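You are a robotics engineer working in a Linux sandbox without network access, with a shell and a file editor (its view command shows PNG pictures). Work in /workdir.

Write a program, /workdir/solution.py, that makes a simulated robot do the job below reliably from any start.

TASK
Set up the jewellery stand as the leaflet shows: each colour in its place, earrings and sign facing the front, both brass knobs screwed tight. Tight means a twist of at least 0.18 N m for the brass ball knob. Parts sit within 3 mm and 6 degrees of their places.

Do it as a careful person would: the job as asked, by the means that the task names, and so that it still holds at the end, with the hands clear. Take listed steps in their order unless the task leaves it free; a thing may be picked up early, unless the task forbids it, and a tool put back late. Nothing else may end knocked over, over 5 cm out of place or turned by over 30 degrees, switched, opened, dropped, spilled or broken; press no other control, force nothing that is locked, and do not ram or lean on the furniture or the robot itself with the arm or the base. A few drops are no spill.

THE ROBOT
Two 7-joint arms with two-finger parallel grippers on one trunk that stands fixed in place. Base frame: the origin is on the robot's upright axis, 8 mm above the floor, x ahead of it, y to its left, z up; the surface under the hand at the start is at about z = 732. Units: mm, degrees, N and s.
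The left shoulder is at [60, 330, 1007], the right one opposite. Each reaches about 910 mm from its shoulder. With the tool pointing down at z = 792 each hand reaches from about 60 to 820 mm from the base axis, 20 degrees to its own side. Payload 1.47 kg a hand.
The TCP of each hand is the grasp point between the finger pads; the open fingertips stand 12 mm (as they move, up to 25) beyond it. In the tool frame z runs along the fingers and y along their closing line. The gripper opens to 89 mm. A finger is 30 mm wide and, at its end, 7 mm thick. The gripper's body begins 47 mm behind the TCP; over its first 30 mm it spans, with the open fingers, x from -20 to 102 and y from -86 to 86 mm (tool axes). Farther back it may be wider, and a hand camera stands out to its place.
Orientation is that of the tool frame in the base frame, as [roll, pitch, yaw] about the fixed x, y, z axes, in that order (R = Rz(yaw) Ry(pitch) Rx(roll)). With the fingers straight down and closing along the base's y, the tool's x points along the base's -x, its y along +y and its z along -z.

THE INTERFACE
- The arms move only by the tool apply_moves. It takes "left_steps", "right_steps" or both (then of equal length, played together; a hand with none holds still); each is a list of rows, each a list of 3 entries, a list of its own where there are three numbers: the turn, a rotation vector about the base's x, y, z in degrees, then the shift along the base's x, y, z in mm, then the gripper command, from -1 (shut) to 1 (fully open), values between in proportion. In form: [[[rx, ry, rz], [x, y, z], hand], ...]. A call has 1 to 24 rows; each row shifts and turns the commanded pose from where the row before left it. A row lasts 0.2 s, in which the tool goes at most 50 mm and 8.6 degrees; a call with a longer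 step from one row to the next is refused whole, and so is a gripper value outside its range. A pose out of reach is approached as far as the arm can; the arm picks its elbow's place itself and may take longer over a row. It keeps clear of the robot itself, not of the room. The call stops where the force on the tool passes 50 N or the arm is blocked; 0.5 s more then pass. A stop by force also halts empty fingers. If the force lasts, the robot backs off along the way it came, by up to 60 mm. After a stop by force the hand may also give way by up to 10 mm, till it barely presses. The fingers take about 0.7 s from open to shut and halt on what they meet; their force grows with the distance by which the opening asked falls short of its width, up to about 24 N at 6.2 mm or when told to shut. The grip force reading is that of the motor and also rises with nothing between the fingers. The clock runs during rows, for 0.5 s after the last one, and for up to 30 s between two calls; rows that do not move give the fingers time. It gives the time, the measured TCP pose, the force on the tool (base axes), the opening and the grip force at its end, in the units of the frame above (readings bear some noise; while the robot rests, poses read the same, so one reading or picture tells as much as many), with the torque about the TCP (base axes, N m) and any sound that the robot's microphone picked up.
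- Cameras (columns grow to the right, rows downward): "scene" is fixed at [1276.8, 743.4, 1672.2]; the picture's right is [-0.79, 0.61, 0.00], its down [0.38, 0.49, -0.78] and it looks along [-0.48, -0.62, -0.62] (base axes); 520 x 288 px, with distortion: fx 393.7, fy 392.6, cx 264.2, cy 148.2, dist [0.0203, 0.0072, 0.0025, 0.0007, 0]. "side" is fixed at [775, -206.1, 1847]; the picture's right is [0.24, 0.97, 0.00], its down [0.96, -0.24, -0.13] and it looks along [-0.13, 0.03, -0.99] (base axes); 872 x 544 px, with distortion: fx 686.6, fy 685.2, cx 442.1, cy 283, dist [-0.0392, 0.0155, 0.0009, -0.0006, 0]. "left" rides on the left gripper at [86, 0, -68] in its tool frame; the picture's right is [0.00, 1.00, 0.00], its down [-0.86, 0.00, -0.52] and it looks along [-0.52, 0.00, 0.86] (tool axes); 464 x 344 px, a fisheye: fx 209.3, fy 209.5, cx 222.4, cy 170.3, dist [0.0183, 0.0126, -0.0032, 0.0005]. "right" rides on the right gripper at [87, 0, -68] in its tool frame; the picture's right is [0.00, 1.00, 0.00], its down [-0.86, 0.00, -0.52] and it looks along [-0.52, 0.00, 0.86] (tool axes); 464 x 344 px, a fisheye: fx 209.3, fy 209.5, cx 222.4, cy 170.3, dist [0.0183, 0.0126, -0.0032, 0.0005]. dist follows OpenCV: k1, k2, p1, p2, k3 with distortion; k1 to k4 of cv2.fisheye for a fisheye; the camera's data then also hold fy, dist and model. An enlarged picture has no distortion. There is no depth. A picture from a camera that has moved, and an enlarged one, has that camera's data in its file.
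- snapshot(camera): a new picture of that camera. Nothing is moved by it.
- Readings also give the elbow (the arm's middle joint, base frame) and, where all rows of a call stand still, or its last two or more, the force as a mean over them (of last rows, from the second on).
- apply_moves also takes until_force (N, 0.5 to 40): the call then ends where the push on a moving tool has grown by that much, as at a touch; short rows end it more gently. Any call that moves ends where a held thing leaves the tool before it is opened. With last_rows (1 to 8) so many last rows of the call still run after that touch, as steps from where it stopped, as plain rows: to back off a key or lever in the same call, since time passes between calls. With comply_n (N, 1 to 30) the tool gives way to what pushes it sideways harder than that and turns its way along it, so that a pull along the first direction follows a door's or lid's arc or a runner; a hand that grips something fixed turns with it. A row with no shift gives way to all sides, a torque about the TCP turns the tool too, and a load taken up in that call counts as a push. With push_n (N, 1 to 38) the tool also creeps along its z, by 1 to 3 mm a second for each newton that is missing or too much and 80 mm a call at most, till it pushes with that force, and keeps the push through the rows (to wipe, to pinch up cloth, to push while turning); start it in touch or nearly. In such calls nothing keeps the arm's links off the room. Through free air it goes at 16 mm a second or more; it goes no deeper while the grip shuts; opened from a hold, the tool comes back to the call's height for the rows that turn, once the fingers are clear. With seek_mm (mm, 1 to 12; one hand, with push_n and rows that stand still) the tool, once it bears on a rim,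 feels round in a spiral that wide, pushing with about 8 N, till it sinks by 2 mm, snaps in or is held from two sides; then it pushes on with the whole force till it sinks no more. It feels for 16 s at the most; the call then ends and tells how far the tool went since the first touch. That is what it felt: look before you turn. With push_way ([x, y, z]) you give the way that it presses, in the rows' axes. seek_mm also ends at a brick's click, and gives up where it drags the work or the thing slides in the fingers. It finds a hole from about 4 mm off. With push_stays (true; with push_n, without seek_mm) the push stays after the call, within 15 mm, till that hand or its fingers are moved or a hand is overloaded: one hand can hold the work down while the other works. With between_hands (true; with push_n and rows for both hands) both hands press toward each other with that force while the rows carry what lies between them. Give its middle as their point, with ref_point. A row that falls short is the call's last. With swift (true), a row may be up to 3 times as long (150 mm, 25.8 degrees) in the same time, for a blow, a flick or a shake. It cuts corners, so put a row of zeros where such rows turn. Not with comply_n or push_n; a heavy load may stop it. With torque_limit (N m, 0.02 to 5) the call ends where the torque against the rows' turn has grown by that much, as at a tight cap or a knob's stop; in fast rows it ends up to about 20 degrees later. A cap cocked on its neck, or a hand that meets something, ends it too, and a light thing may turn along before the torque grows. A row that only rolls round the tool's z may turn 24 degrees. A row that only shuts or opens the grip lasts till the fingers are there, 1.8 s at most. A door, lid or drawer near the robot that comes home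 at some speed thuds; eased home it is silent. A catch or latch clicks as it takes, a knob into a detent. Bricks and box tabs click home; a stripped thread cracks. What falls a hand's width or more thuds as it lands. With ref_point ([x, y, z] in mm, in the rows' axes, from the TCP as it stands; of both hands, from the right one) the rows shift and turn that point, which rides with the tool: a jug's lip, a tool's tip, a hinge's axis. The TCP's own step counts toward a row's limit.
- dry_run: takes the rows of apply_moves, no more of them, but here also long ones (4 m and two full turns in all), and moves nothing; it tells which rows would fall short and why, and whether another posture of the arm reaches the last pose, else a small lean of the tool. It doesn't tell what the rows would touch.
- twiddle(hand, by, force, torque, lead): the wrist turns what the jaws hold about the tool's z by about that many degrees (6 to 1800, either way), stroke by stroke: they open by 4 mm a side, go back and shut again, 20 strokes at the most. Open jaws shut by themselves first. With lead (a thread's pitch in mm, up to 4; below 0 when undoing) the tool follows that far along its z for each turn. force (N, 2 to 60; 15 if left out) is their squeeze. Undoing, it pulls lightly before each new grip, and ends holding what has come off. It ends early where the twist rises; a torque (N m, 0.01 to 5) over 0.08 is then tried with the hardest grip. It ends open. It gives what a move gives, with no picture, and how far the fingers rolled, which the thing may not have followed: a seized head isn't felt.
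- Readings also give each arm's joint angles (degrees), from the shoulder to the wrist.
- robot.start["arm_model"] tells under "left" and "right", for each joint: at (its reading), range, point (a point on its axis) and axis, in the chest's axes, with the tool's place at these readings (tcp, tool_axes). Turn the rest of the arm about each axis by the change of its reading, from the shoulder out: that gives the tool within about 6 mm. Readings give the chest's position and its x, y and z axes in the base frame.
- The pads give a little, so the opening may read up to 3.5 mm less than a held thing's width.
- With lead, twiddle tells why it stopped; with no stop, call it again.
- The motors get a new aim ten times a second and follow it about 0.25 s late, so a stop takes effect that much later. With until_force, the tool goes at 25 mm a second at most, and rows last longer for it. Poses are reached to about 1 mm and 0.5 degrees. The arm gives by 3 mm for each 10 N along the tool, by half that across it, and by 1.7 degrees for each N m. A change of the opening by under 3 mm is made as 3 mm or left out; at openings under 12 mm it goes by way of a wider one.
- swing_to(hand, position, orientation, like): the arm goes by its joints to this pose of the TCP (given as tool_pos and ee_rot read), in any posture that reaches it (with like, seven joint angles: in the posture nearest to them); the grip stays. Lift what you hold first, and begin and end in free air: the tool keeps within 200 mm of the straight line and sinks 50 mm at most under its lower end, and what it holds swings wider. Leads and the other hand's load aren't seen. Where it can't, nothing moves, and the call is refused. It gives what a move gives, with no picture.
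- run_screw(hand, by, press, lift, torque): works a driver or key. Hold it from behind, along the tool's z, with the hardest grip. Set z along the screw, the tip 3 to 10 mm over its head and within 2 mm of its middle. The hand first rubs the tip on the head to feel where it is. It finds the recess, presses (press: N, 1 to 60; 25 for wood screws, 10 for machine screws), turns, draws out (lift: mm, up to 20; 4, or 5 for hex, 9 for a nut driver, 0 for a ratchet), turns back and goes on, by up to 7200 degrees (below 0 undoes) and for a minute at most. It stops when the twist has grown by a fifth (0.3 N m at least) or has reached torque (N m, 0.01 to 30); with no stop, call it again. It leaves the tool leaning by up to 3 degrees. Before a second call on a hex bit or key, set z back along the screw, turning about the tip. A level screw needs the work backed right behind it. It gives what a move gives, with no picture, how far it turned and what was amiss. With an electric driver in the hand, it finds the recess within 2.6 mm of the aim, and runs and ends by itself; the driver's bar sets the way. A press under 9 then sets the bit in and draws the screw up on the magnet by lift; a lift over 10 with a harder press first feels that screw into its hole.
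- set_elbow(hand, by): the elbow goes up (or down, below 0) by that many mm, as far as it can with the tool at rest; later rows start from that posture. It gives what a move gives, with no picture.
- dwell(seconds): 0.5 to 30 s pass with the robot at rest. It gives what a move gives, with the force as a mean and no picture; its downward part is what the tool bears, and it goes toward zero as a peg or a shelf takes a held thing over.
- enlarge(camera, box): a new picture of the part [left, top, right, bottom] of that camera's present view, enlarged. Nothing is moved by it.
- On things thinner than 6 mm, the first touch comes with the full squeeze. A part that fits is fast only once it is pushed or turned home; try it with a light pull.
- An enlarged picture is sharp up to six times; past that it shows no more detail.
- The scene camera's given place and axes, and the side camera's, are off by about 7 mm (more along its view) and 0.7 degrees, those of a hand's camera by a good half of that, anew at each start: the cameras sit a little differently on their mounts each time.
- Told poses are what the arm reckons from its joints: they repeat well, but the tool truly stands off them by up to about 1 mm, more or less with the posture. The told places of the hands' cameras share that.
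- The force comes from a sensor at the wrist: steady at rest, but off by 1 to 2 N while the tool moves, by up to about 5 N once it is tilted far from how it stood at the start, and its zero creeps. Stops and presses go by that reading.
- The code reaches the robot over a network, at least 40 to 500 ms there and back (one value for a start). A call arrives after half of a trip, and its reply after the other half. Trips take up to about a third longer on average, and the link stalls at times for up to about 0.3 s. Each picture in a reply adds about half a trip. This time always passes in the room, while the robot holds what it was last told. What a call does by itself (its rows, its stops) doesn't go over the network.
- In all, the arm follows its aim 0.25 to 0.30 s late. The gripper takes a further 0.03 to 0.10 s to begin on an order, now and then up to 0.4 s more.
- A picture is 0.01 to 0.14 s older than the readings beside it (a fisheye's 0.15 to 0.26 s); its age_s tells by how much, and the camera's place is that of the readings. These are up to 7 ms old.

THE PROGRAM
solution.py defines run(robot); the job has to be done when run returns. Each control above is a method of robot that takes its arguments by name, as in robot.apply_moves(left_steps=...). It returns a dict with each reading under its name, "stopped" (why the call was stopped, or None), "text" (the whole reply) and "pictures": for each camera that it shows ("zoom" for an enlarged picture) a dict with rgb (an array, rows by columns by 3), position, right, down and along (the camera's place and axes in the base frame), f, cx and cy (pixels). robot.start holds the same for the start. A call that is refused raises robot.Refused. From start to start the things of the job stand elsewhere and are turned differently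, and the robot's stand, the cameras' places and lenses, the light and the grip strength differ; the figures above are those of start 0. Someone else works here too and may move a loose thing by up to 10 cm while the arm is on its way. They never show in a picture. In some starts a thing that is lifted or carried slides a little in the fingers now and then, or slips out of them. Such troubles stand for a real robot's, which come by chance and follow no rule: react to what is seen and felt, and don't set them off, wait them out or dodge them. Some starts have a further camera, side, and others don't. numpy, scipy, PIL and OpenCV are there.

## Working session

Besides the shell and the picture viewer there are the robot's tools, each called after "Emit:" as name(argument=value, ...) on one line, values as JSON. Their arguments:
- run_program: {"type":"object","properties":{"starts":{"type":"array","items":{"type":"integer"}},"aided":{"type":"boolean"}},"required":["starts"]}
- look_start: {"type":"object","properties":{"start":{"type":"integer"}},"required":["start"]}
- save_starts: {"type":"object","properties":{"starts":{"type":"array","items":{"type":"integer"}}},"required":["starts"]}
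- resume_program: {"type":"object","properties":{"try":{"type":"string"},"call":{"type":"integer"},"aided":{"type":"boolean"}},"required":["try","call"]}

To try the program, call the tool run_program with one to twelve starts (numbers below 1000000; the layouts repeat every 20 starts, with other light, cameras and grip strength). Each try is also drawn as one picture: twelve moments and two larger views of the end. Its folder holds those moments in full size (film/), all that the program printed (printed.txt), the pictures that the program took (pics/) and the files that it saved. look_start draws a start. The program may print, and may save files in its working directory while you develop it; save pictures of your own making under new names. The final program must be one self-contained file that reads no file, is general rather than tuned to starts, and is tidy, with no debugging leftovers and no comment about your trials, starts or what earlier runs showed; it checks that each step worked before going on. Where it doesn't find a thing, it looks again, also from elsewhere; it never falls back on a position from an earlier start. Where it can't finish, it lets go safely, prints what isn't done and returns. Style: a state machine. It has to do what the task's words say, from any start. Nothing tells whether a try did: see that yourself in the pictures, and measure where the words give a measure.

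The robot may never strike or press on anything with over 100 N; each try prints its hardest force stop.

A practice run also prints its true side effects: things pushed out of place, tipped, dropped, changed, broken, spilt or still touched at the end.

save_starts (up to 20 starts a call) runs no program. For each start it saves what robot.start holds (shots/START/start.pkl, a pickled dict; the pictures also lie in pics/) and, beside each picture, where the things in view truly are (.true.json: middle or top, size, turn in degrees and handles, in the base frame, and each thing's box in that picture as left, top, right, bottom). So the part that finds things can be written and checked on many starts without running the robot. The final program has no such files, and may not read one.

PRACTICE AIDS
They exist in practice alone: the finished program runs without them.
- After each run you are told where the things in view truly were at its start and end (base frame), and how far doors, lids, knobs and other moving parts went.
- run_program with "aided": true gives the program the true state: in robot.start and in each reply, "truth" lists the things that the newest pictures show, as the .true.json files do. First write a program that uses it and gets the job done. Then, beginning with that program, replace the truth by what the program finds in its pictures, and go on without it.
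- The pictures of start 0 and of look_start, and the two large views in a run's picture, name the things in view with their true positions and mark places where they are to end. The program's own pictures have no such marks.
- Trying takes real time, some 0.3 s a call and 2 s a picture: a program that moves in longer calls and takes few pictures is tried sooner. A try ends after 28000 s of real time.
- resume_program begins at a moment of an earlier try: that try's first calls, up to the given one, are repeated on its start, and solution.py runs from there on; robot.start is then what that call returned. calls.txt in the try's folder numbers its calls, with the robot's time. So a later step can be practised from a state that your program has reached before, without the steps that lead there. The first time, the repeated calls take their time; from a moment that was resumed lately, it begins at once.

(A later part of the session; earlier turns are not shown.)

Emit:
run_program(starts=[50,59,45,26])

```text
start 50: the program ran to its end; ended at 1123 s after 550 calls; force stops 0; side effects: none; picture: runs/025_start50/film.png
truly, at the start (base frame, mm): cream display plinth middle [670.0, -35.0, 755.0], turned 94.0 degrees; square brass post middle [621.0, -499.0, 801.0], turned 94.0 degrees; square brass post middle [617.0, -439.0, 801.0], turned 94.0 degrees; walnut bridge middle [741.0, -376.0, 773.0], turned 94.0 degrees; grey ring cone middle [562.0, -363.0, 769.0], turned -176.0 degrees; wide gold ring middle [623.0, 245.0, 763.0], turned 94.0 degrees; pink earring card middle [551.0, 376.0, 780.0], turned 94.0 degrees; green brooch pad middle [704.0, 300.0, 770.0], turned 105.0 degrees; grey ring cone middle [609.0, -325.0, 776.0], turned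 94.0 degrees; wide red ring middle [598.0, 310.0, 763.0], turned 27.0 degrees; blue earring card middle [563.0, 200.0, 780.0], turned 94.0 degrees; purple brooch pad middle [687.0, 382.0, 770.0], turned 94.0 degrees; grey ring cone middle [560.0, -224.0, 769.0], turned 102.0 degrees; wide teal ring middle [608.0, 191.0, 763.0], turned 97.0 degrees; yellow earring card middle [557.0, 288.0, 780.0], turned 94.0 degrees; orange brooch pad middle [699.0, 213.0, 770.0], turned 94.0 degrees
truly, at the end (base frame, mm): cream display plinth middle [670.0, -35.0, 755.0], turned 94.0 degrees; square brass post middle [612.0, -161.0, 807.0], turned 91.0 degrees; square brass post middle [596.0, 82.0, 807.0], turned 92.0 degrees; walnut bridge middle [605.0, -38.0, 845.0], turned -86.0 degrees; grey ring cone middle [605.0, -38.0, 868.0], turned -146.0 degrees; wide gold ring middle [610.0, -100.0, 866.0], turned 54.0 degrees; pink earring card middle [677.0, -109.0, 786.0], turned 94.0 degrees; green brooch pad middle [738.0, -140.0, 772.0], turned 94.0 degrees; grey ring cone middle [601.0, 23.0, 868.0], turned 124.0 degrees; wide red ring middle [606.0, -39.0, 866.0], turned -22.0 degrees; blue earring card middle [672.0, -35.0, 786.0], turned 94.0 degrees; purple brooch pad middle [733.0, -71.0, 772.0], turned 94.0 degrees; grey ring cone middle [609.0, -100.0, 868.0], turned 117.0 degrees; wide teal ring middle [601.0, 22.0, 866.0], turned 65.0 degrees; yellow earring card middle [661.0, 39.0, 786.0], turned 94.0 degrees; orange brooch pad middle [699.0, 213.0, 770.0], turned 94.0 degrees
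knob 2: tightened with 0.30 N m
knob 1: tightened with 0.27 N m
pad 3: the left arm finds no clear way
pad 3: the left arm finds no clear way
pad 3: the left arm finds no clear way
pad 3: the left arm finds no clear way
pad 3: the left arm finds no clear way
pad 3: the left arm finds no clear way
pad 3: the left arm finds no clear way
pad 3: the left arm finds no clear way
pad 3: the left arm finds no clear way
pad 3: the left arm finds no clear way
pad 3: the left arm finds no clear way
pad 3: the left arm finds no clear way
pad 3: the left arm finds no clear way
pad 3: the left arm finds no clear way
pad 3: the left arm finds no clear way
pad 3: the left arm finds no clear way
Not done: pad 3, sign 1
real 1448 s, cpu 148 s

start 59: the program ran to its end; ended at 306 s after 148 calls; force stops 0; side effects: none; picture: runs/025_start59/film.png
truly, at the start (base frame, mm): cream display plinth middle [678.0, -31.0, 748.0], turned 90.0 degrees; square brass post middle [682.0, -496.0, 795.0], turned 95.0 degrees; square brass post middle [676.0, -436.0, 795.0], turned 95.0 degrees; walnut bridge middle [800.0, -370.0, 766.0], turned 95.0 degrees; grey ring cone middle [579.0, -310.0, 746.0], turned 119.0 degrees; wide gold ring middle [684.0, 254.0, 757.0], turned 90.0 degrees; pink earring card middle [621.0, 390.0, 773.0], turned 90.0 degrees; green brooch pad middle [758.0, 303.0, 764.0], turned 90.0 degrees; grey ring cone middle [590.0, -357.0, 746.0], turned 97.0 degrees; wide red ring middle [665.0, 320.0, 757.0], turned 77.0 degrees; blue earring card middle [622.0, 214.0, 773.0], turned 90.0 degrees; purple brooch pad middle [758.0, 388.0, 764.0], turned 90.0 degrees; grey ring cone middle [585.0, -230.0, 763.0], turned 150.0 degrees;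 wide teal ring middle [685.0, 202.0, 757.0], turned 90.0 degrees; yellow earring card middle [621.0, 302.0, 773.0], turned 90.0 degrees; orange brooch pad middle [759.0, 218.0, 764.0], turned 90.0 degrees
truly, at the end (base frame, mm): cream display plinth middle [678.0, -31.0, 748.0], turned 90.0 degrees; square brass post middle [612.0, 91.0, 801.0], turned 90.0 degrees; square brass post middle [612.0, -153.0, 801.0], turned 90.0 degrees; walnut bridge middle [799.0, -370.0, 766.0], turned 95.0 degrees; grey ring cone middle [579.0, -310.0, 746.0], turned 119.0 degrees; wide gold ring middle [684.0, 254.0, 757.0], turned 90.0 degrees; pink earring card middle [621.0, 390.0, 773.0], turned 90.0 degrees; green brooch pad middle [758.0, 303.0, 764.0], turned 90.0 degrees; grey ring cone middle [590.0, -357.0, 746.0], turned 97.0 degrees; wide red ring middle [665.0, 320.0, 757.0], turned 77.0 degrees; blue earring card middle [622.0, 214.0, 773.0], turned 90.0 degrees; purple brooch pad middle [758.0, 388.0, 764.0], turned 90.0 degrees; grey ring cone middle [585.0, -230.0, 763.0], turned 150.0 degrees; wide teal ring middle [685.0, 202.0, 757.0], turned 90.0 degrees; yellow earring card middle [621.0, 302.0, 773.0], turned 90.0 degrees; orange brooch pad middle [759.0, 218.0, 764.0], turned 90.0 degrees
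post 2: the gold post has slipped out of the fingers
clearing away the gold knob: the right arm finds no clear way
clearing away the gold knob: the right arm finds no clear way
clearing away the gold knob: the right arm finds no clear way
clearing away the gold knob: the right arm finds no clear way
clearing away the gold knob: the right arm finds no clear way
clearing away the gold knob: the right arm finds no clear way
clearing away the gold knob: the right arm finds no clear way
clearing away the gold knob: the right arm finds no clear way
clearing away the gold knob: the right arm finds no clear way
clearing away the gold knob: the right arm finds no clear way
clearing away the gold knob: the right arm finds no clear way
clearing away the gold knob: the right arm finds no clear way
clearing away the gold knob: the right arm finds no clear way
clearing away the gold knob: the right arm finds no clear way
clearing away the gold knob: the right arm finds no clear way
clearing away the gold knob: the right arm finds no clear way
Not done: bridge 1, knob 2, knob 1, cone 3, cone 2, cone 1, ring 1, ring 2, ring 3, card 1, card 2, card 3, pad 1, pad 2, pad 3, sign 1
real 382 s, cpu 80 s

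start 45: the program ran to its end; ended at 1280 s after 587 calls; force stops 0; side effects: none; picture: runs/025_start45/film.png
truly, at the start (base frame, mm): cream display plinth middle [654.0, -16.0, 748.0], turned 82.0 degrees; square brass post middle [595.0, -472.0, 795.0], turned 90.0 degrees; square brass post middle [595.0, -412.0, 795.0], turned 90.0 degrees; walnut bridge middle [724.0, -357.0, 766.0], turned 90.0 degrees; grey ring cone middle [612.0, -563.0, 746.0], turned 178.0 degrees; wide gold ring middle [671.0, 277.0, 756.0], turned 86.0 degrees; pink earring card middle [619.0, 418.0, 773.0], turned 86.0 degrees; green brooch pad middle [744.0, 339.0, 764.0], turned -176.0 degrees; grey ring cone middle [510.0, -449.0, 746.0], turned -103.0 degrees; wide red ring middle [675.0, 329.0, 756.0], turned 86.0 degrees; blue earring card middle [606.0, 242.0, 773.0], turned 86.0 degrees; purple brooch pad middle [756.0, 404.0, 764.0], turned 86.0 degrees; grey ring cone middle [523.0, -262.0, 763.0], turned 42.0 degrees; wide teal ring middle [667.0, 225.0, 756.0], turned 86.0 degrees; yellow earring card middle [613.0, 330.0, 773.0], turned 86.0 degrees; orange brooch pad middle [742.0, 235.0, 764.0], turned 86.0 degrees
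truly, at the end (base frame, mm): cream display plinth middle [654.0, -16.0, 748.0], turned 82.0 degrees; square brass post middle [605.0, 114.0, 801.0], turned 170.0 degrees; square brass post middle [572.0, -128.0, 801.0], turned 80.0 degrees; walnut bridge middle [589.0, -6.0, 838.0], turned -98.0 degrees; grey ring cone middle [580.0, -68.0, 862.0], turned 64.0 degrees; wide gold ring middle [579.0, -68.0, 859.0], turned 52.0 degrees; pink earring card middle [646.0, -91.0, 779.0], turned 82.0 degrees; green brooch pad middle [699.0, -132.0, 766.0], turned 172.0 degrees; grey ring cone middle [589.0, -6.0, 862.0], turned -82.0 degrees; wide red ring middle [588.0, -6.0, 859.0], turned 52.0 degrees; blue earring card middle [656.0, -16.0, 779.0], turned 82.0 degrees; purple brooch pad middle [751.0, 404.0, 764.0], turned 174.0 degrees; grey ring cone middle [598.0, 56.0, 862.0], turned 80.0 degrees; wide teal ring middle [597.0, 55.0, 859.0], turned 68.0 degrees; yellow earring card middle [661.0, 59.0, 779.0], turned 82.0 degrees; orange brooch pad middle [742.0, 235.0, 764.0], turned 86.0 degrees
knob 2: tightened with 0.26 N m
knob 1: tightened with 0.34 N m
card 1: the fingers have not shut on the pink card
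card 1: no grip takes the pink card to its place for now
pad 2: the left arm finds no clear way
pad 2: the left arm finds no clear way
pad 2: the left arm finds no clear way
pad 2: the left arm finds no clear way
pad 2: the left arm finds no clear way
pad 2: the left arm finds no clear way
pad 2: the left arm finds no clear way
pad 2: the left arm finds no clear way
pad 2: the left arm finds no clear way
pad 2: the left arm finds no clear way
pad 2: the left arm finds no clear way
pad 2: the left arm finds no clear way
Getting clear: the left arm finds no clear way
Not done: pad 2, pad 3, sign 1
real 1642 s, cpu 204 s

start 26: the program ran to its end; ended at 847 s after 381 calls; force stops 0; side effects: none; picture: runs/025_start26/film.png
truly, at the start (base frame, mm): cream display plinth middle [744.0, 31.0, 749.0], turned 99.0 degrees; square brass post middle [735.0, -466.0, 795.0], turned 98.0 degrees; square brass post middle [726.0, -407.0, 795.0], turned 98.0 degrees; walnut bridge middle [846.0, -334.0, 767.0], turned 98.0 degrees; grey ring cone middle [637.0, -392.0, 747.0], turned -61.0 degrees; wide gold ring middle [670.0, 305.0, 757.0], turned 99.0 degrees; pink earring card middle [586.0, 429.0, 774.0], turned 99.0 degrees; green brooch pad middle [735.0, 364.0, 764.0], turned 99.0 degrees; grey ring cone middle [699.0, -155.0, 747.0], turned 62.0 degrees; wide red ring middle [662.0, 356.0, 757.0], turned 99.0 degrees; blue earring card middle [615.0, 255.0, 774.0], turned 99.0 degrees; purple brooch pad middle [758.0, 436.0, 764.0], turned 16.0 degrees; grey ring cone middle [610.0, -274.0, 747.0], turned -83.0 degrees; wide teal ring middle [674.0, 207.0, 748.0], turned 37.0 degrees; yellow earring card middle [600.0, 342.0, 774.0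], turned 99.0 degrees; orange brooch pad middle [749.0, 280.0, 764.0], turned 99.0 degrees
truly, at the end (base frame, mm): cream display plinth middle [743.0, 31.0, 749.0], turned 99.0 degrees; square brass post middle [658.0, 138.0, 802.0], turned 99.0 degrees; square brass post middle [749.0, -84.0, 768.0], turned 105.0 degrees; walnut bridge middle [673.0, 18.0, 811.0], turned -83.0 degrees; grey ring cone middle [637.0, -392.0, 747.0], turned -61.0 degrees; wide gold ring middle [670.0, 305.0, 757.0], turned 99.0 degrees; pink earring card middle [586.0, 429.0, 774.0], turned 99.0 degrees; green brooch pad middle [735.0, 364.0, 764.0], turned 99.0 degrees; grey ring cone middle [699.0, -155.0, 747.0], turned 65.0 degrees; wide red ring middle [662.0, 356.0, 757.0], turned 99.0 degrees; blue earring card middle [615.0, 255.0, 774.0], turned 99.0 degrees; purple brooch pad middle [758.0, 436.0, 764.0], turned 16.0 degrees; grey ring cone middle [610.0, -274.0, 747.0], turned -83.0 degrees; wide teal ring middle [668.0, 81.0, 765.0], turned 178.0 degrees; yellow earring card middle [600.0, 342.0, 774.0], turned 99.0 degrees; orange brooch pad middle [749.0, 280.0, 764.0], turned 99.0 degrees
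clearing away the gold knob: the gold knob has slipped out of the fingers
clearing away the gold knob: the right arm was stopped: stopped in row 3 (right hand): the held thing left the tool; the commanded pose is now the measured one
bridge 1: the walnut bridge has slipped out of the fingers
bridge 1: no grip takes the walnut bridge to its place for now
bridge 1: no grip takes the walnut bridge to its place for now
bridge 1: no grip takes the walnut bridge to its place for now
bridge 1: the left arm finds no clear way
bridge 1: the left arm finds no clear way
bridge 1: the left arm finds no clear way
Not done: bridge 1, knob 2, knob 1, cone 3, cone 2, cone 1, ring 1, ring 2, ring 3, card 1, card 2, card 3, pad 1, pad 2, pad 3, sign 1
real 1148 s, cpu 282 s
```

```bash
cd /workdir && cut -c1-220 runs/025_start50/log.txt | grep -v '^   fit' | tail -60; echo; cut -c1-220 runs/025_start59/log.txt | head -60
```

```text
409 locate_card2 yellow card [556.2 287.8 779.1] tilt 2 [ 1.  -0.7 -0.1] 1s
409 plan_card2 left cost 2.0  goal lean 8/7 tilt 0 18 18 1s
415 grasp_card2 2.3 24.2 [-0.2  0.2 -0.5] 0s
   regrip False [ 1.1  0.3  0.1 -0.2  0.9 -0. ] sup 0.90
   press [  0.8   1.1 -16.2] [-1.2  1.8  6.3]
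420 seat_card2 RELEASE [ 0.5  0.8 -1.6 -0.8  0.3  0.1] [-1.2  1.8  6.3] 0s
423 verify_card2 False [-0.8  0.3  0.5] 0s
428 locate_card2 yellow card [662.4  38.4 786.8] tilt 4 [ 0.  -0.3 -0.8] 1s
432 locate_pad0 green pad [704.1 300.  769.8] tilt 0 [ 0.2 -0.6 -1.5] 3s
432 plan_pad0 left cost 1.3  [728.2  -0.8 762. ] lean 19/19 tilt 0 56 56 2s
438 grasp_pad0 40.2 28.0 [-0.3  0.5 -0.8] 0s
   regrip False [-0.2 -0.2 -0.1  0.6 -0.5  0.9] sup 0.80
   press [-0.3 -0.1 -8.4] [-1.   0.4  5.9]
443 seat_pad0 RELEASE [-0.8  0.3 -0.8  0.4 -0.1  0. ] [-1.   0.4  5.9] 0s
450 locate_pad0 green pad [727.6  -0.9 772.5] tilt 0 [-0.6 -0.4 -0.3] 1s
450 plan_pad0 right cost 1.0  goal lean 13/13 tilt 0 56 56 0s
457 grasp_pad0 40.2 27.4 [ 0.7 -0.9 -0.1] 0s
   regrip False [ 0.2 -0.3  0.1  0.  -0.4  0.4] sup 0.81
   press [ 0.7 -0.1 -7.4] [ 1.  -0.1  4.9]
462 seat_pad0 RELEASE [ 0.2  0.3 -0.5  0.3  0.2 -0.1] [ 1.  -0.1  4.9] 0s
465 verify_pad0 True [ 0.7 -0.7  1.4] 0s
470 locate_pad1 purple pad [687.5 382.  769.8] tilt 0 [-0.1  0.5  0. ] 3s
470 plan_pad1 left cost 4.7  goal lean 25/25 tilt 0 56 56 0s
476 grasp_pad1 40.2 27.5 [-0.1  0.4 -0.5] 0s
   regrip False [ 0.7  0.4 -0.8 -0.   0.4  0.2] sup 0.91
   press [ 0.2 -0.3 -6.7] [-1.7  1.7  6. ]
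481 seat_pad1 RELEASE [ 0.5 -0.1  1.2 -0.   0.  -0.1] [-1.7  1.7  6. ] 0s
484 verify_pad1 True [ 0.7 -0.1  1.9] 0s
489 locate_pad2 SETBACK the left arm finds no clear way
489 recover_pad2 0s
493 locate_pad2 SETBACK the left arm finds no clear way
493 recover_pad2 0s
497 locate_pad2 SETBACK the left arm finds no clear way
497 recover_pad2 0s
501 locate_pad2 SETBACK the left arm finds no clear way
501 recover_pad2 0s
505 locate_pad2 SETBACK the left arm finds no clear way
505 recover_pad2 0s
509 locate_pad2 SETBACK the left arm finds no clear way
509 recover_pad2 0s
513 locate_pad2 SETBACK the left arm finds no clear way
513 recover_pad2 0s
517 locate_pad2 SETBACK the left arm finds no clear way
517 recover_pad2 0s
521 locate_pad2 SETBACK the left arm finds no clear way
521 recover_pad2 0s
525 locate_pad2 SETBACK the left arm finds no clear way
525 recover_pad2 0s
529 locate_pad2 SETBACK the left arm finds no clear way
529 recover_pad2 0s
533 locate_pad2 SETBACK the left arm finds no clear way
533 recover_pad2 0s
537 locate_pad2 SETBACK the left arm finds no clear way
537 recover_pad2 0s
541 locate_pad2 SETBACK the left arm finds no clear way
541 recover_pad2 0s
545 locate_pad2 SETBACK the left arm finds no clear way
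545 recover_pad2 0s
549 locate_pad2 SETBACK the left arm finds no clear way
550 finish_pad2 0s

39 survey_post0 735.4919562765659 [677.7 -30.8 747.5] [ 4.5 -1.3 -7.8 -0.6 -0.2  0.2] [ 0.4 -3.3  1.3 -0.2  0.3 -0.4] grey cone 53s
43 locate_post1 gold post [ 681.3 -495.7  791.9] tilt 0 [-0.  -0.1 -0.9] 1s
43 plan_post1 right cost 0.4  goal lean 7/7 tilt 0 30 30 0s
   fit on_approach post [-0.2  0.4 -0.  -0.  -0.  -0.7] sup [78.] free [-0.2 -0.1 -1.9  0.1 -1.5 -0.3]
49 grasp_post1 14.0 26.1 [ 0.2 -0.1 -0.9] 0s
   call 50 apply_moves stopped in row 4 (right hand): the held thing left the tool; the commanded pose is now the measured one []
50 carry_post1 SETBACK the gold post has slipped out of the fingers
50 recover_post1 0s
55 locate_post1 gold post [ 680.4 -495.2  792.5] tilt 0 [ -3.8  -7.8 -12.3] 1s
55 plan_post1 right cost 0.4  goal lean 7/7 tilt 0 30 30 0s
   fit on_approach post [ 0.2  0.3 -0.  -0.  -0.  -0.4] sup [73.] free [-0.8 -0.1 -2.2  0.1 -0.9 -0.7]
61 grasp_post1 14.0 25.3 [ 0.1  0.  -0.6] 0s
   regrip False [-0.  -0.5 -0.   0.1 -0.8 -0.1] sup 0.78
   fit anchor plinth [ 0.2  0.3 -0.1 -0.   0.   0.1] sup [84. 93.] free [ 0.  -0.  -0.  -0.   0.2 -0. ]
   press [  0.3   0.2 -16. ] [-1.2 -0.6  6.4]
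67 seat_post1 RELEASE [ 0.4  0.4  0.5 -0.2  0.4  0. ] [-1.2 -0.6  6.4] 0s
   fit on_verify post [-0.5 -0.5 -0.8 -0.1 -0.   0.3] sup [80.] free [-0.  -0.  -0.1 -0.  -0.  -0. ]
70 verify_post1 True [-0.5 -0.5 -0.8] 0s
75 locate_post0 gold post [ 676.  -435.9  792.1] tilt 0 [ 1.1 -0.6 -0.5] 1s
75 plan_post0 right cost 0.2  goal lean 0/0 tilt 0 30 30 0s
   fit on_approach post [-0.6 -0.4 -0.   0.   0.   0.9] sup [79.] free [ 0.   0.  -0.8  0.2 -0.9 -0.2]
81 grasp_post0 14.0 25.7 [-0.1  0.2 -0.9] 0s
   regrip False [ 0.4 -0.4  0.   0.3 -1.1 -0.3] sup 0.77
   fit anchor plinth [-0.5 -0.  -0.4 -0.   0.  -0.1] sup [85. 95.] free [-0.   0.  -0.1 -0.1  0.   0. ]
   press [  0.2  -0.4 -16.1] [0.9 0.3 3.7]
86 seat_post0 RELEASE [ 0.2 -0.3  0.2  0.   0.5 -0. ] [0.9 0.3 3.7] 0s
   fit on_verify post [-1.  -0.6 -0.4 -0.  -0.2 -1. ] sup [80.] free [ 0.2  0.  -0.6  0.   0.  -0.2]
89 verify_post0 True [-1.  -0.6 -0.4] 0s
94 locate_bridge0 walnut bridge [ 799.4 -369.1  765.8] tilt 1 [-0.4 -0.2 -0.1] 1s
94 plan_bridge0 1s
98 locate_knobX gold knob [ 720.1 -436.8  766. ] tilt 0 [-0.3 -0.3  0. ] 3s
98 plan_knobX right cost 0.0  [ 607.  -470.7  735.5] lean 0/0 tilt 0 41 41 2s
   fit on_approach knob [-0.1  0.3 -0.  -0.   0.   0. ] sup [80.] free [-0.   0.  -0.  -0.1  0.2  0. ]
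104 grasp_knobX 25.9 26.2 [ 0.1  0.1 -0.6] 0s
   regrip False [-0.6 -0.2  0.   0.3 -0.2  0. ] sup 0.76
108 set_down_knobX 0s
115 locate_knobX gold knob [ 608.  -470.6  750. ] tilt 0 [ 1.1  0.1 -0.4] 3s
117 locate_knobX SETBACK the right arm finds no clear way
117 recover_knobX 0s
119 locate_knobX SETBACK the right arm finds no clear way
119 recover_knobX 0s
121 locate_knobX SETBACK the right arm finds no clear way
121 recover_knobX 0s
123 locate_knobX SETBACK the right arm finds no clear way
123 recover_knobX 0s
125 locate_knobX SETBACK the right arm finds no clear way
125 recover_knobX 0s
127 locate_knobX SETBACK the right arm finds no clear way
127 recover_knobX 0s
129 locate_knobX SETBACK the right arm finds no clear way
129 recover_knobX 0s
131 locate_knobX SETBACK the right arm finds no clear way
131 recover_knobX 0s
133 locate_knobX SETBACK the right arm finds no clear way
133 recover_knobX 0s
135 locate_knobX SETBACK the right arm finds no clear way
135 recover_knobX 0s
137 locate_knobX SETBACK the right arm finds no clear way
137 recover_knobX 0s
139 locate_knobX SETBACK the right arm finds no clear way
```

View /workdir/runs/025_start50/film.png

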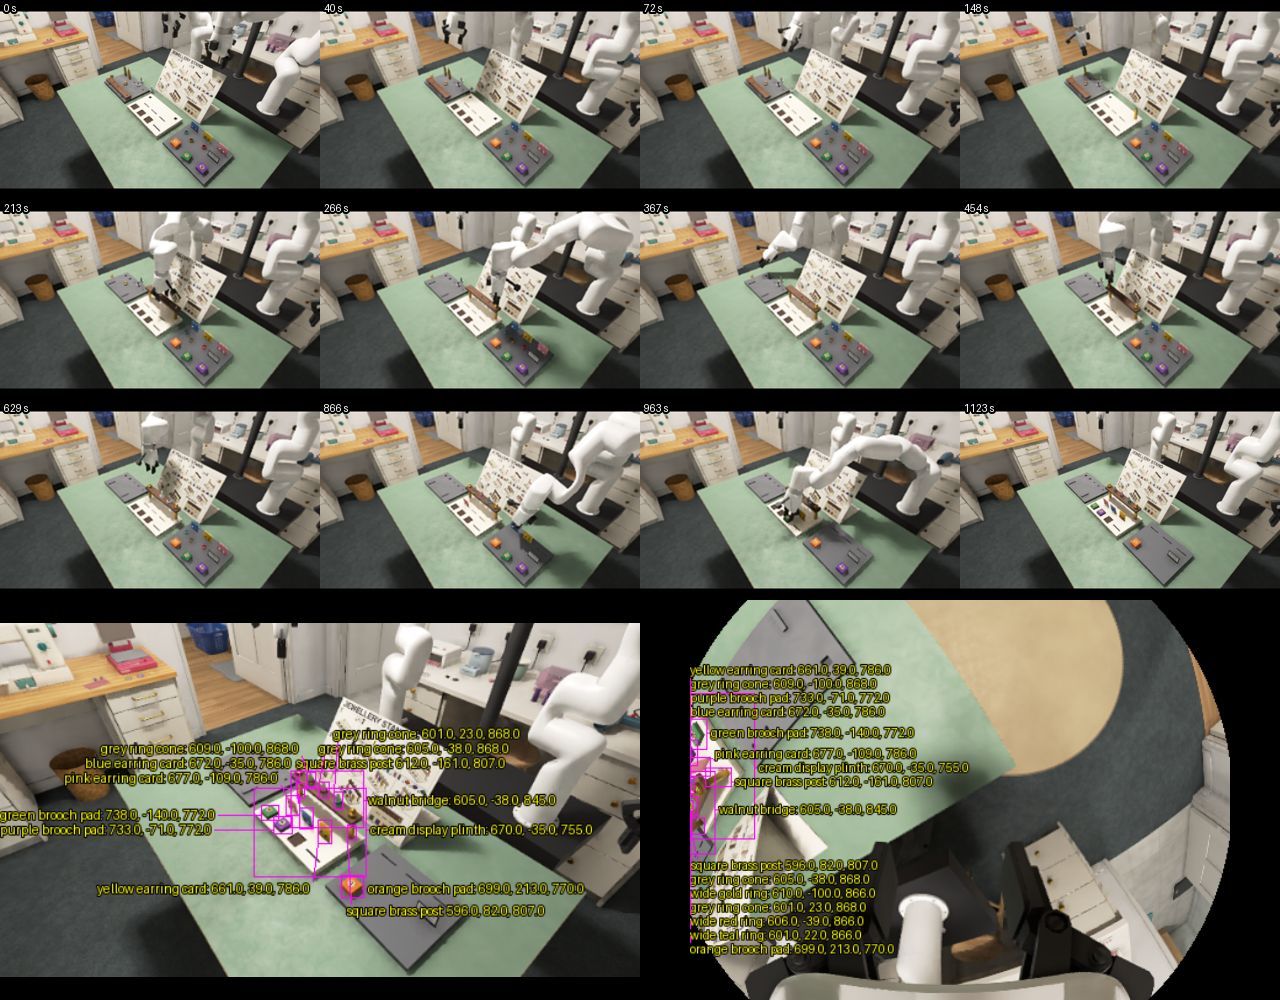

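```bash
cd /workdir && cat src/40_arm.py dev.py; sed -n 1,217p src/10_geometry.py | grep -E '^(def|class|    def) ' 
```

```text
# ---------------------------------------------------------------------------
# The arms: where they reach, and how much room they need
# ---------------------------------------------------------------------------

EASY_POSTURE = np.array([0.0, 30, 0, 100, 0, 60, 0])
LONGEST_STRETCH = 641.0


class Arm:
    """The kinematics of an arm. Its methods take and give whole stacks of postures and poses."""

    def __init__(self, start, side):
        model, chest = start["arm_model"][side], shift(*start["chest position"])
        chest[:3, :3] = np.transpose(start["chest axes"])
        self.at, self.range = np.array(model["at"]), np.array(model["range"])
        self.points, self.axes = apply(chest, model["point"]), unit(model["axis"] @ chest[:3, :3].T)
        self.tool = shift(*apply(chest, model["tcp"]))
        self.tool[:3, :3] = Rotation.from_matrix(chest[:3, :3] @ np.transpose(model["tool_axes"])).as_matrix()
        self.shoulder = self.points[1]
        self.crosses = [np.cross(np.eye(3), axis) for axis in self.axes]

    def forward(self, joints):
        """The tool's poses, and a point and the direction of each joint's axis."""
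        angles = np.radians(joints - self.at)[..., None, None]
        rotation, offset, points, axes = np.tile(np.eye(3), (len(joints), 1, 1)), 0, [], []
        for i, cross in enumerate(self.crosses):
            points.append(rotation @ self.points[i] + offset)
            axes.append(rotation @ self.axes[i])
            step = np.sin(angles[:, i]) * cross + (1 - np.cos(angles[:, i])) * (cross @ cross)
            rotation = rotation + rotation @ step
            offset = points[-1] - rotation @ self.points[i]
        tools = np.tile(np.eye(4), (len(joints), 1, 1))
        tools[:, :3, :3], tools[:, :3, 3] = rotation, offset
        return tools @ self.tool, np.stack(points, 1), np.stack(axes, 1)

    def approach(self, joints, tools, rounds, moving=np.ones(7)):
        """The postures that come nearest to the poses by the least motion, and by how far they miss them."""
        for _ in range(rounds + 1):
            reached, points, axes = self.forward(joints)
            turns = Rotation.from_matrix(tools[:, :3, :3] @ reached[:, :3, :3].transpose(0, 2, 1)).as_rotvec()
            errors = np.c_[(tools - reached)[:, :3, 3] / 1000, turns]
            slopes = np.dstack([np.cross(axes, reached[:, None, :3, 3] - points) / 1000, axes]) * moving[:, None]
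            pull = np.linalg.solve(slopes.transpose(0, 2, 1) @ slopes + 2e-5 * np.eye(6), errors[..., None])
            steps = np.degrees(slopes @ pull)[..., 0]
            steps *= np.minimum(1, 25 / np.maximum(np.abs(steps).max(1, keepdims=True), 1e-9))
            joints = np.clip(joints + steps, self.range[:, 0] + 6, self.range[:, 1] - 6)
            joints[:, 3] = np.minimum(joints[:, 3], 152)
        return joints, norm(errors * [1000, 1000, 1000, 200, 200, 200])

    def postures(self, tools):
        """Postures with the elbow up for these poses, and the strain of each: infinite if it is out of reach."""
        tools = np.reshape(tools, (-1, 4, 4))
        joints = np.tile(EASY_POSTURE, (len(tools), 1))
        out = tools[:, :3, 3] - 247 * tools[:, :3, 2] - self.shoulder
        joints[:, 0] = np.degrees(np.arctan2(out[:, 1], out[:, 0])) * np.sign(self.axes[0, 2])
        easy, _, axes = self.forward(joints)
        relative = easy[:, :3, :3].transpose(0, 2, 1) @ tools[:, :3, :3]
        roll = np.arctan2(relative[:, 1, 0] - relative[:, 0, 1], relative[:, 0, 0] + relative[:, 1, 1])
        joints[:, 6] = np.degrees(roll) * np.sign((axes[:, 6] * easy[:, :3, 2]).sum(1))
        joints, missed = self.approach(joints, tools, 9, np.arange(7) != 2)
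        stretch = norm(self.forward(joints)[1][:, 4] - self.shoulder)
        strain = (np.maximum(stretch - 600, 0) / 30) ** 2 + (joints[:, 6] / 130) ** 2 + (joints[:, 4] / 70) ** 4
        within = (missed < 0.5) & (stretch < LONGEST_STRETCH) & (np.abs(joints[:, [4, 6]]) < [100, 160]).all(1)
        return joints, np.where(within, strain, np.inf)

    def follow(self, joints, path):
        """The postures that the arm takes along a path of poses, or None if it cannot keep to it."""
        postures = [np.array([joints], float)]
        for tool in path:
            posture, missed = self.approach(postures[-1], tool[None], 2)
            if missed[0] > 1.5:
                return None
            postures.append(posture)
        return np.vstack(postures[1:])

    def balls(self, joints):
        """The middles of balls that cover the arm down to the gripper, for each posture, and their radii."""
        tools, points, axes = self.forward(np.reshape(joints, (-1, 7)))
        shoulder, upper, elbow, wrist = points[:, 1:5].transpose(1, 0, 2)
        back = unit(axes[:, 4] * ((elbow - wrist) * axes[:, 4]).sum(1, keepdims=True))
        elbow_out, wrist_out = (axes[:, i] * np.sign(self.shoulder[1]) for i in (3, 5))
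        sag = 4 * unit(elbow - wrist - 342 * back)
        flange, crown = (tools[:, :3, 3] - behind * tools[:, :3, 2] for behind in (170, 290))
        links = [(shoulder, upper, 48, 12), (elbow - 30 * elbow_out, elbow + 80 * elbow_out, 46, 6),
                 (elbow + 55 * elbow_out, wrist + 200 * back + sag, 42, 9),
                 (elbow + 80 * elbow_out, wrist + 260 * back + 75 * elbow_out, 44, 5),
                 (wrist + 260 * back + sag, wrist + 130 * back + sag, 44, 7), (wrist + 110 * back + sag, wrist, 42, 6),
                 (wrist + 130 * back + 25 * wrist_out, wrist + 30 * back + 70 * wrist_out, 40, 6),
                 (wrist - 20 * wrist_out, wrist + 72 * wrist_out, 41, 5), (crown, flange, 46, 6),
                 (wrist, flange, 44, 5)]
        middles = np.concatenate([np.linspace(a, b, count, axis=1) for a, b, _, count in links], axis=1)
        return middles, np.concatenate([np.full(count, radius) for *_, radius, count in links])
from tools import *
import time,sys,os
np.set_printoptions(precision=2,suppress=True,linewidth=170)
def load(g,upto=99):
    for f in sorted(glob.glob('/workdir/src/*.py')):
        if int(os.path.basename(f)[:2])<=upto: exec(compile(open(f).read(),f,'exec'),g)
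def draw(pic,items,z=1,col=(0,0,255)):
    im=cv2.resize(np.ascontiguousarray(pic.shot['rgb'][:,:,::-1]),None,fx=z,fy=z,interpolation=cv2.INTER_CUBIC)
    for it in items:
        _,px,_=pic.outline(it[0],it[1],it[2] if len(it)>2 else [])
        for u,v in np.round((px+.5)*z-.5).astype(int): im[v:v+1+(z>1.5),u:u+1+(z>1.5)]=col
    return im
def toolpose(r,h):
    T=np.eye(4);T[:3,:3]=Rot.from_euler('xyz',r[h+'_ee_rot'],degrees=True).as_matrix();T[:3,3]=r[h+'_tool_pos'];return T
def offline(g,run,name='s.pkl'):
    s=int(run.split('start')[1].split('/')[0]);S=pickle.load(open(f'{run}/{name}','rb'));sc=g['Scene']();sc.table=S['table']
    for k,t in sc.fixed.items(): t.pose=S['fixed'][k]
    for t,p in zip(sc.parts,S['parts']): t.pose=p
    st=S.get('start') or pickle.load(open(f'shots/{s}/start.pkl','rb'))
    cams={h:g['Camera'](st['pictures'][h],toolpose(st,h)) for h in('left','right')}
    for c,m in zip(cams.values(),S['cams']): c.mount,c.gains=m
    return sc,cams,lambda n,h,w=88.9:g['Picture'](loadpic(glob.glob(f'{run}/pics/{n:03d}*.png')[0]),cams[h],w)
def jobat(g,run,n):
    class Un(pickle.Unpickler):
        def persistent_load(self,k): return g[k]
    f=[f for f in sorted(glob.glob(f'/workdir/runs/{run}/j*.pkl')) if int(f[-8:-4])>=n][0]
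    job,state,pics=Un(open(f,'rb')).load();cam={h.side:h.camera for h in job.hands}
    return job,{k:g['Picture'](shot,cam[side],w) for k,side,w,shot in pics}
def d(a,b): return np.r_[(b-a)[:3,3],Rot.from_matrix(b[:3,:3]@a[:3,:3].T).as_rotvec(degrees=True)]
def unit(v):
def norm(v):
def shift(x=0.0, y=0.0, z=0.0):
def turn(vector, about=None):
def inverse(pose):
def apply(pose, points):
def turn_between(start, end):
def angle(a, b):
def tilt_of(pose):
def swing(a, b):
def heading(v):
def blend(start, end, share):
def both_ways(values):
def circle(radius, z, count):
class Shape:
    def __init__(self, spacing=1.5):
    def piece(self, corners):
    def mark(self, points, tangents):
    def trimmed(self, xs, ys, zs):
    def line(self, a, b, spacing=None):
    def loop(self, corners, spacing=None):
    def oblong(self, x, y, z, size_x, size_y, spacing=None):
    def rim(self, radius, z, x=0.0, y=0.0):
    def box(self, xs, ys, zs, edges=True, spacing=None, pose=np.eye(4)):
    def lathe(self, *profile, rims=(0, -1)):
    def edges(self, eye):
    def skin(self):
    def distance(self, points):
    def hides(self, points, eye, grown=0.0):
def gap_between(first, second, most):
```

```bash
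cd /workdir && ls runs/025_start50 | grep -v '^[oj]0' ; sed -n 484,494p runs/025_start50/calls.txt | cut -c1-300; cut -c1-220 runs/025_start45/log.txt | grep -v '^   fit' | tail -95 | head -75
```

```text
calls.txt
film
film.png
log.txt
pics
printed.txt
solution.py
484 1047.1 s enlarge
485 1050.4 s apply_moves
486 1051.7 s apply_moves
487 1051.9 s enlarge
488 1053.4 s set_elbow
489 1054.7 s set_elbow
490 1056.1 s apply_moves
491 1056.3 s enlarge
492 1057.8 s set_elbow
493 1059.1 s set_elbow
494 1060.4 s apply_moves
   regrip False [ 0.3 -0.2  0.  -0.2  0.4 -0. ] sup 0.79
   press [  0.2  -0.8 -33.8] [-0.3  0.2  6.5]
366 seat_ring1 RELEASE [-0.1 -0.3  0.9 -0.1 -0.4 -0.1] [-0.3  0.2  6.5] 0s
369 verify_ring1 True [-1.3  0.7  0.6] 0s
374 locate_ring2 teal ring [667.  225.4 755.7] tilt 0 [ 1.2 -0.4 -1.5] 1s
374 plan_ring2 left cost 0.0  goal lean 0/0 tilt 0 39 39 1s
380 grasp_ring2 22.9 28.0 [ 0.1  0.  -0.7] 0s
   regrip False [ 0.4  0.2  0.  -0.1  0.2 -0. ] sup 0.87
   press [  0.2  -0.1 -35.1] [-0.9  0.2  6.9]
385 seat_ring2 RELEASE [ 0.5 -0.6  0.5 -0.3 -0.6 -0. ] [-0.9  0.2  6.9] 0s
388 verify_ring2 True [-0.   0.6  0.3] 0s
393 locate_card0 pink card [619.4 417.6 772.9] tilt 1 [ 1.1 -0.7  0.7] 1s
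393 plan_card0 left cost 3.3  goal lean 20/19 tilt 0 18 18 1s
399 grasp_card0 2.4 24.2 [ 0.3  0.  -0.6] 0s
   regrip False [ 0.9 -0.2 -0.3  0.  -0.6 -0.1] sup 0.91
   press [  1.3   0.6 -16.9] [0.1 1.3 5.4]
404 seat_card0 RELEASE [ 1.4  0.  -1.7 -1.   0.3 -0.2] [0.1 1.3 5.4] 0s
407 verify_card0 False [-1.3  4.  -0.7] 0s
412 locate_card0 pink card [633.5 -88.8 786.5] tilt 4 [-2.4 -3.4  7.7] 26s
412 plan_card0 right cost 4.8  goal lean 14/13 tilt 0 18 18 1s
418 grasp_card0 SETBACK the fingers have not shut on the pink card
419 recover_card0 0s
424 locate_card0 pink card [633.9 -89.2 781.6] tilt 5 [ 1.8 -1.7 -4.8] 24s
424 plan_card0 SETBACK no grip takes the pink card to its place for now
424 recover_card0 0s
428 locate_card0 pink card [641.  -89.6 779. ] tilt 3 [-0.7 -0.5 -3.1] 1s
433 locate_card1 blue card [605.5 242.8 773.6] tilt 2 [-0.2  0.3  1.5] 1s
433 plan_card1 left cost 2.6  goal lean 7/7 tilt 0 18 18 2s
439 grasp_card1 2.4 24.8 [ 0.  -0.3 -0.5] 0s
   regrip False [-0.8 -0.1 -0.1  0.4 -0.1 -0.2] sup 0.75
   press [  0.5  -0.4 -15.3] [ 0.2 -0.3  6.1]
444 seat_card1 RELEASE [ 0.4 -0.3 -0.7 -0.3 -0.5  0.2] [ 0.2 -0.3  6.1] 0s
447 verify_card1 False [-1.8  2.8 -1. ] 0s
452 locate_card1 blue card [650.  -15.7 779.5] tilt 1 [-0.1 -4.   0.3] 1s
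456 locate_card2 yellow card [612.3 330.  773.5] tilt 1 [0.  0.1 1.7] 1s
456 plan_card2 left cost 2.2  goal lean 7/7 tilt 0 18 18 2s
462 grasp_card2 2.4 24.8 [ 0.1 -0.1 -0.6] 0s
   regrip False [ 0.3 -0.1 -0.  -0.2 -1.3 -0.3] sup 0.86
   press [  0.8   0.4 -15. ] [-1.   0.7  6.4]
467 seat_card2 RELEASE [ 1.   0.5 -0.8 -0.8 -0.  -0.3] [-1.   0.7  6.4] 0s
470 verify_card2 True [-0.2 -0.7  0.5] 0s
475 locate_pad0 green pad [744.5 338.2 762.9] tilt 0 [ 0.8 -0.9 -1. ] 2s
475 plan_pad0 left cost 4.1  goal lean 25/25 tilt 0 56 56 0s
481 grasp_pad0 40.0 28.4 [-0.1  0.1 -0.5] 0s
   regrip False [ 0.2  0.5  0.1 -0.  -0.4  0.2] sup 0.87
   press [-1.  -0.1 -8.2] [-1.   0.7  5.9]
486 seat_pad0 RELEASE [-0.6 -0.3 -0.5  0.2 -0.2 -0. ] [-1.   0.7  5.9] 0s
489 verify_pad0 True [ 0.3 -0.2  2.4] 0s
495 locate_pad1 purple pad [755.2 404.3 762.9] tilt 0 [ 0.2  0.5 -0. ] 3s
495 plan_pad1 left cost 1.3  goal lean 19/19 tilt 0 56 56 0s
501 grasp_pad1 40.0 27.8 [ 0.   0.  -0.7] 0s
503 carry_pad1 SETBACK the left arm finds no clear way
503 recover_pad1 0s
   regrip True [  4.    0.   -1.8  -0.3 -14.5   0.3] sup 0.88
506 align_pad1 0s
   regrip False [-0.1  0.3 -0.1 -0.1 -0.1 -0.5] sup 0.91
   call 510 apply_moves stopped in row 6 (left hand): the force on the tool changed by as much as was asked; the commanded pose now lies on the row's line, as far along as the tool got []
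510 set_down_pad1 0s
517 locate_pad1 purple pad [753.3 405.3 762.9] tilt 0 [-2.6  0.2  0. ] 2s
517 plan_pad1 left cost 1.3  goal lean 19/19 tilt 0 56 56 0s
523 grasp_pad1 40.0 27.2 [ 0.2  0.  -0.5] 0s
525 carry_pad1 SETBACK the left arm finds no clear way
525 recover_pad1 0s
   regrip True [  3.8   0.   -2.   -0.6 -14.5   0.2] sup 0.87
528 align_pad1 0s
530 carry_pad1 SETBACK the left arm finds no clear way
533 recover_pad1 0s
538 locate_pad1 purple pad [752.3 404.7 762.9] tilt 0 [-1.  -0.2 -5.3] 2s
538 plan_pad1 left cost 1.3  goal lean 19/19 tilt 0 56 56 0s
544 grasp_pad1 40.0 27.6 [ 0.  -0.2 -0.6] 0s
546 carry_pad1 SETBACK the left arm finds no clear way
546 recover_pad1 0s
   regrip False [-0.1 -0.1 -0.  -0.3 -0.9  0.5] sup 0.82
550 set_down_pad1 0s
557 locate_pad1 purple pad [751.  404.8 762.9] tilt 0 [-1.3  0.   0. ] 2s
```

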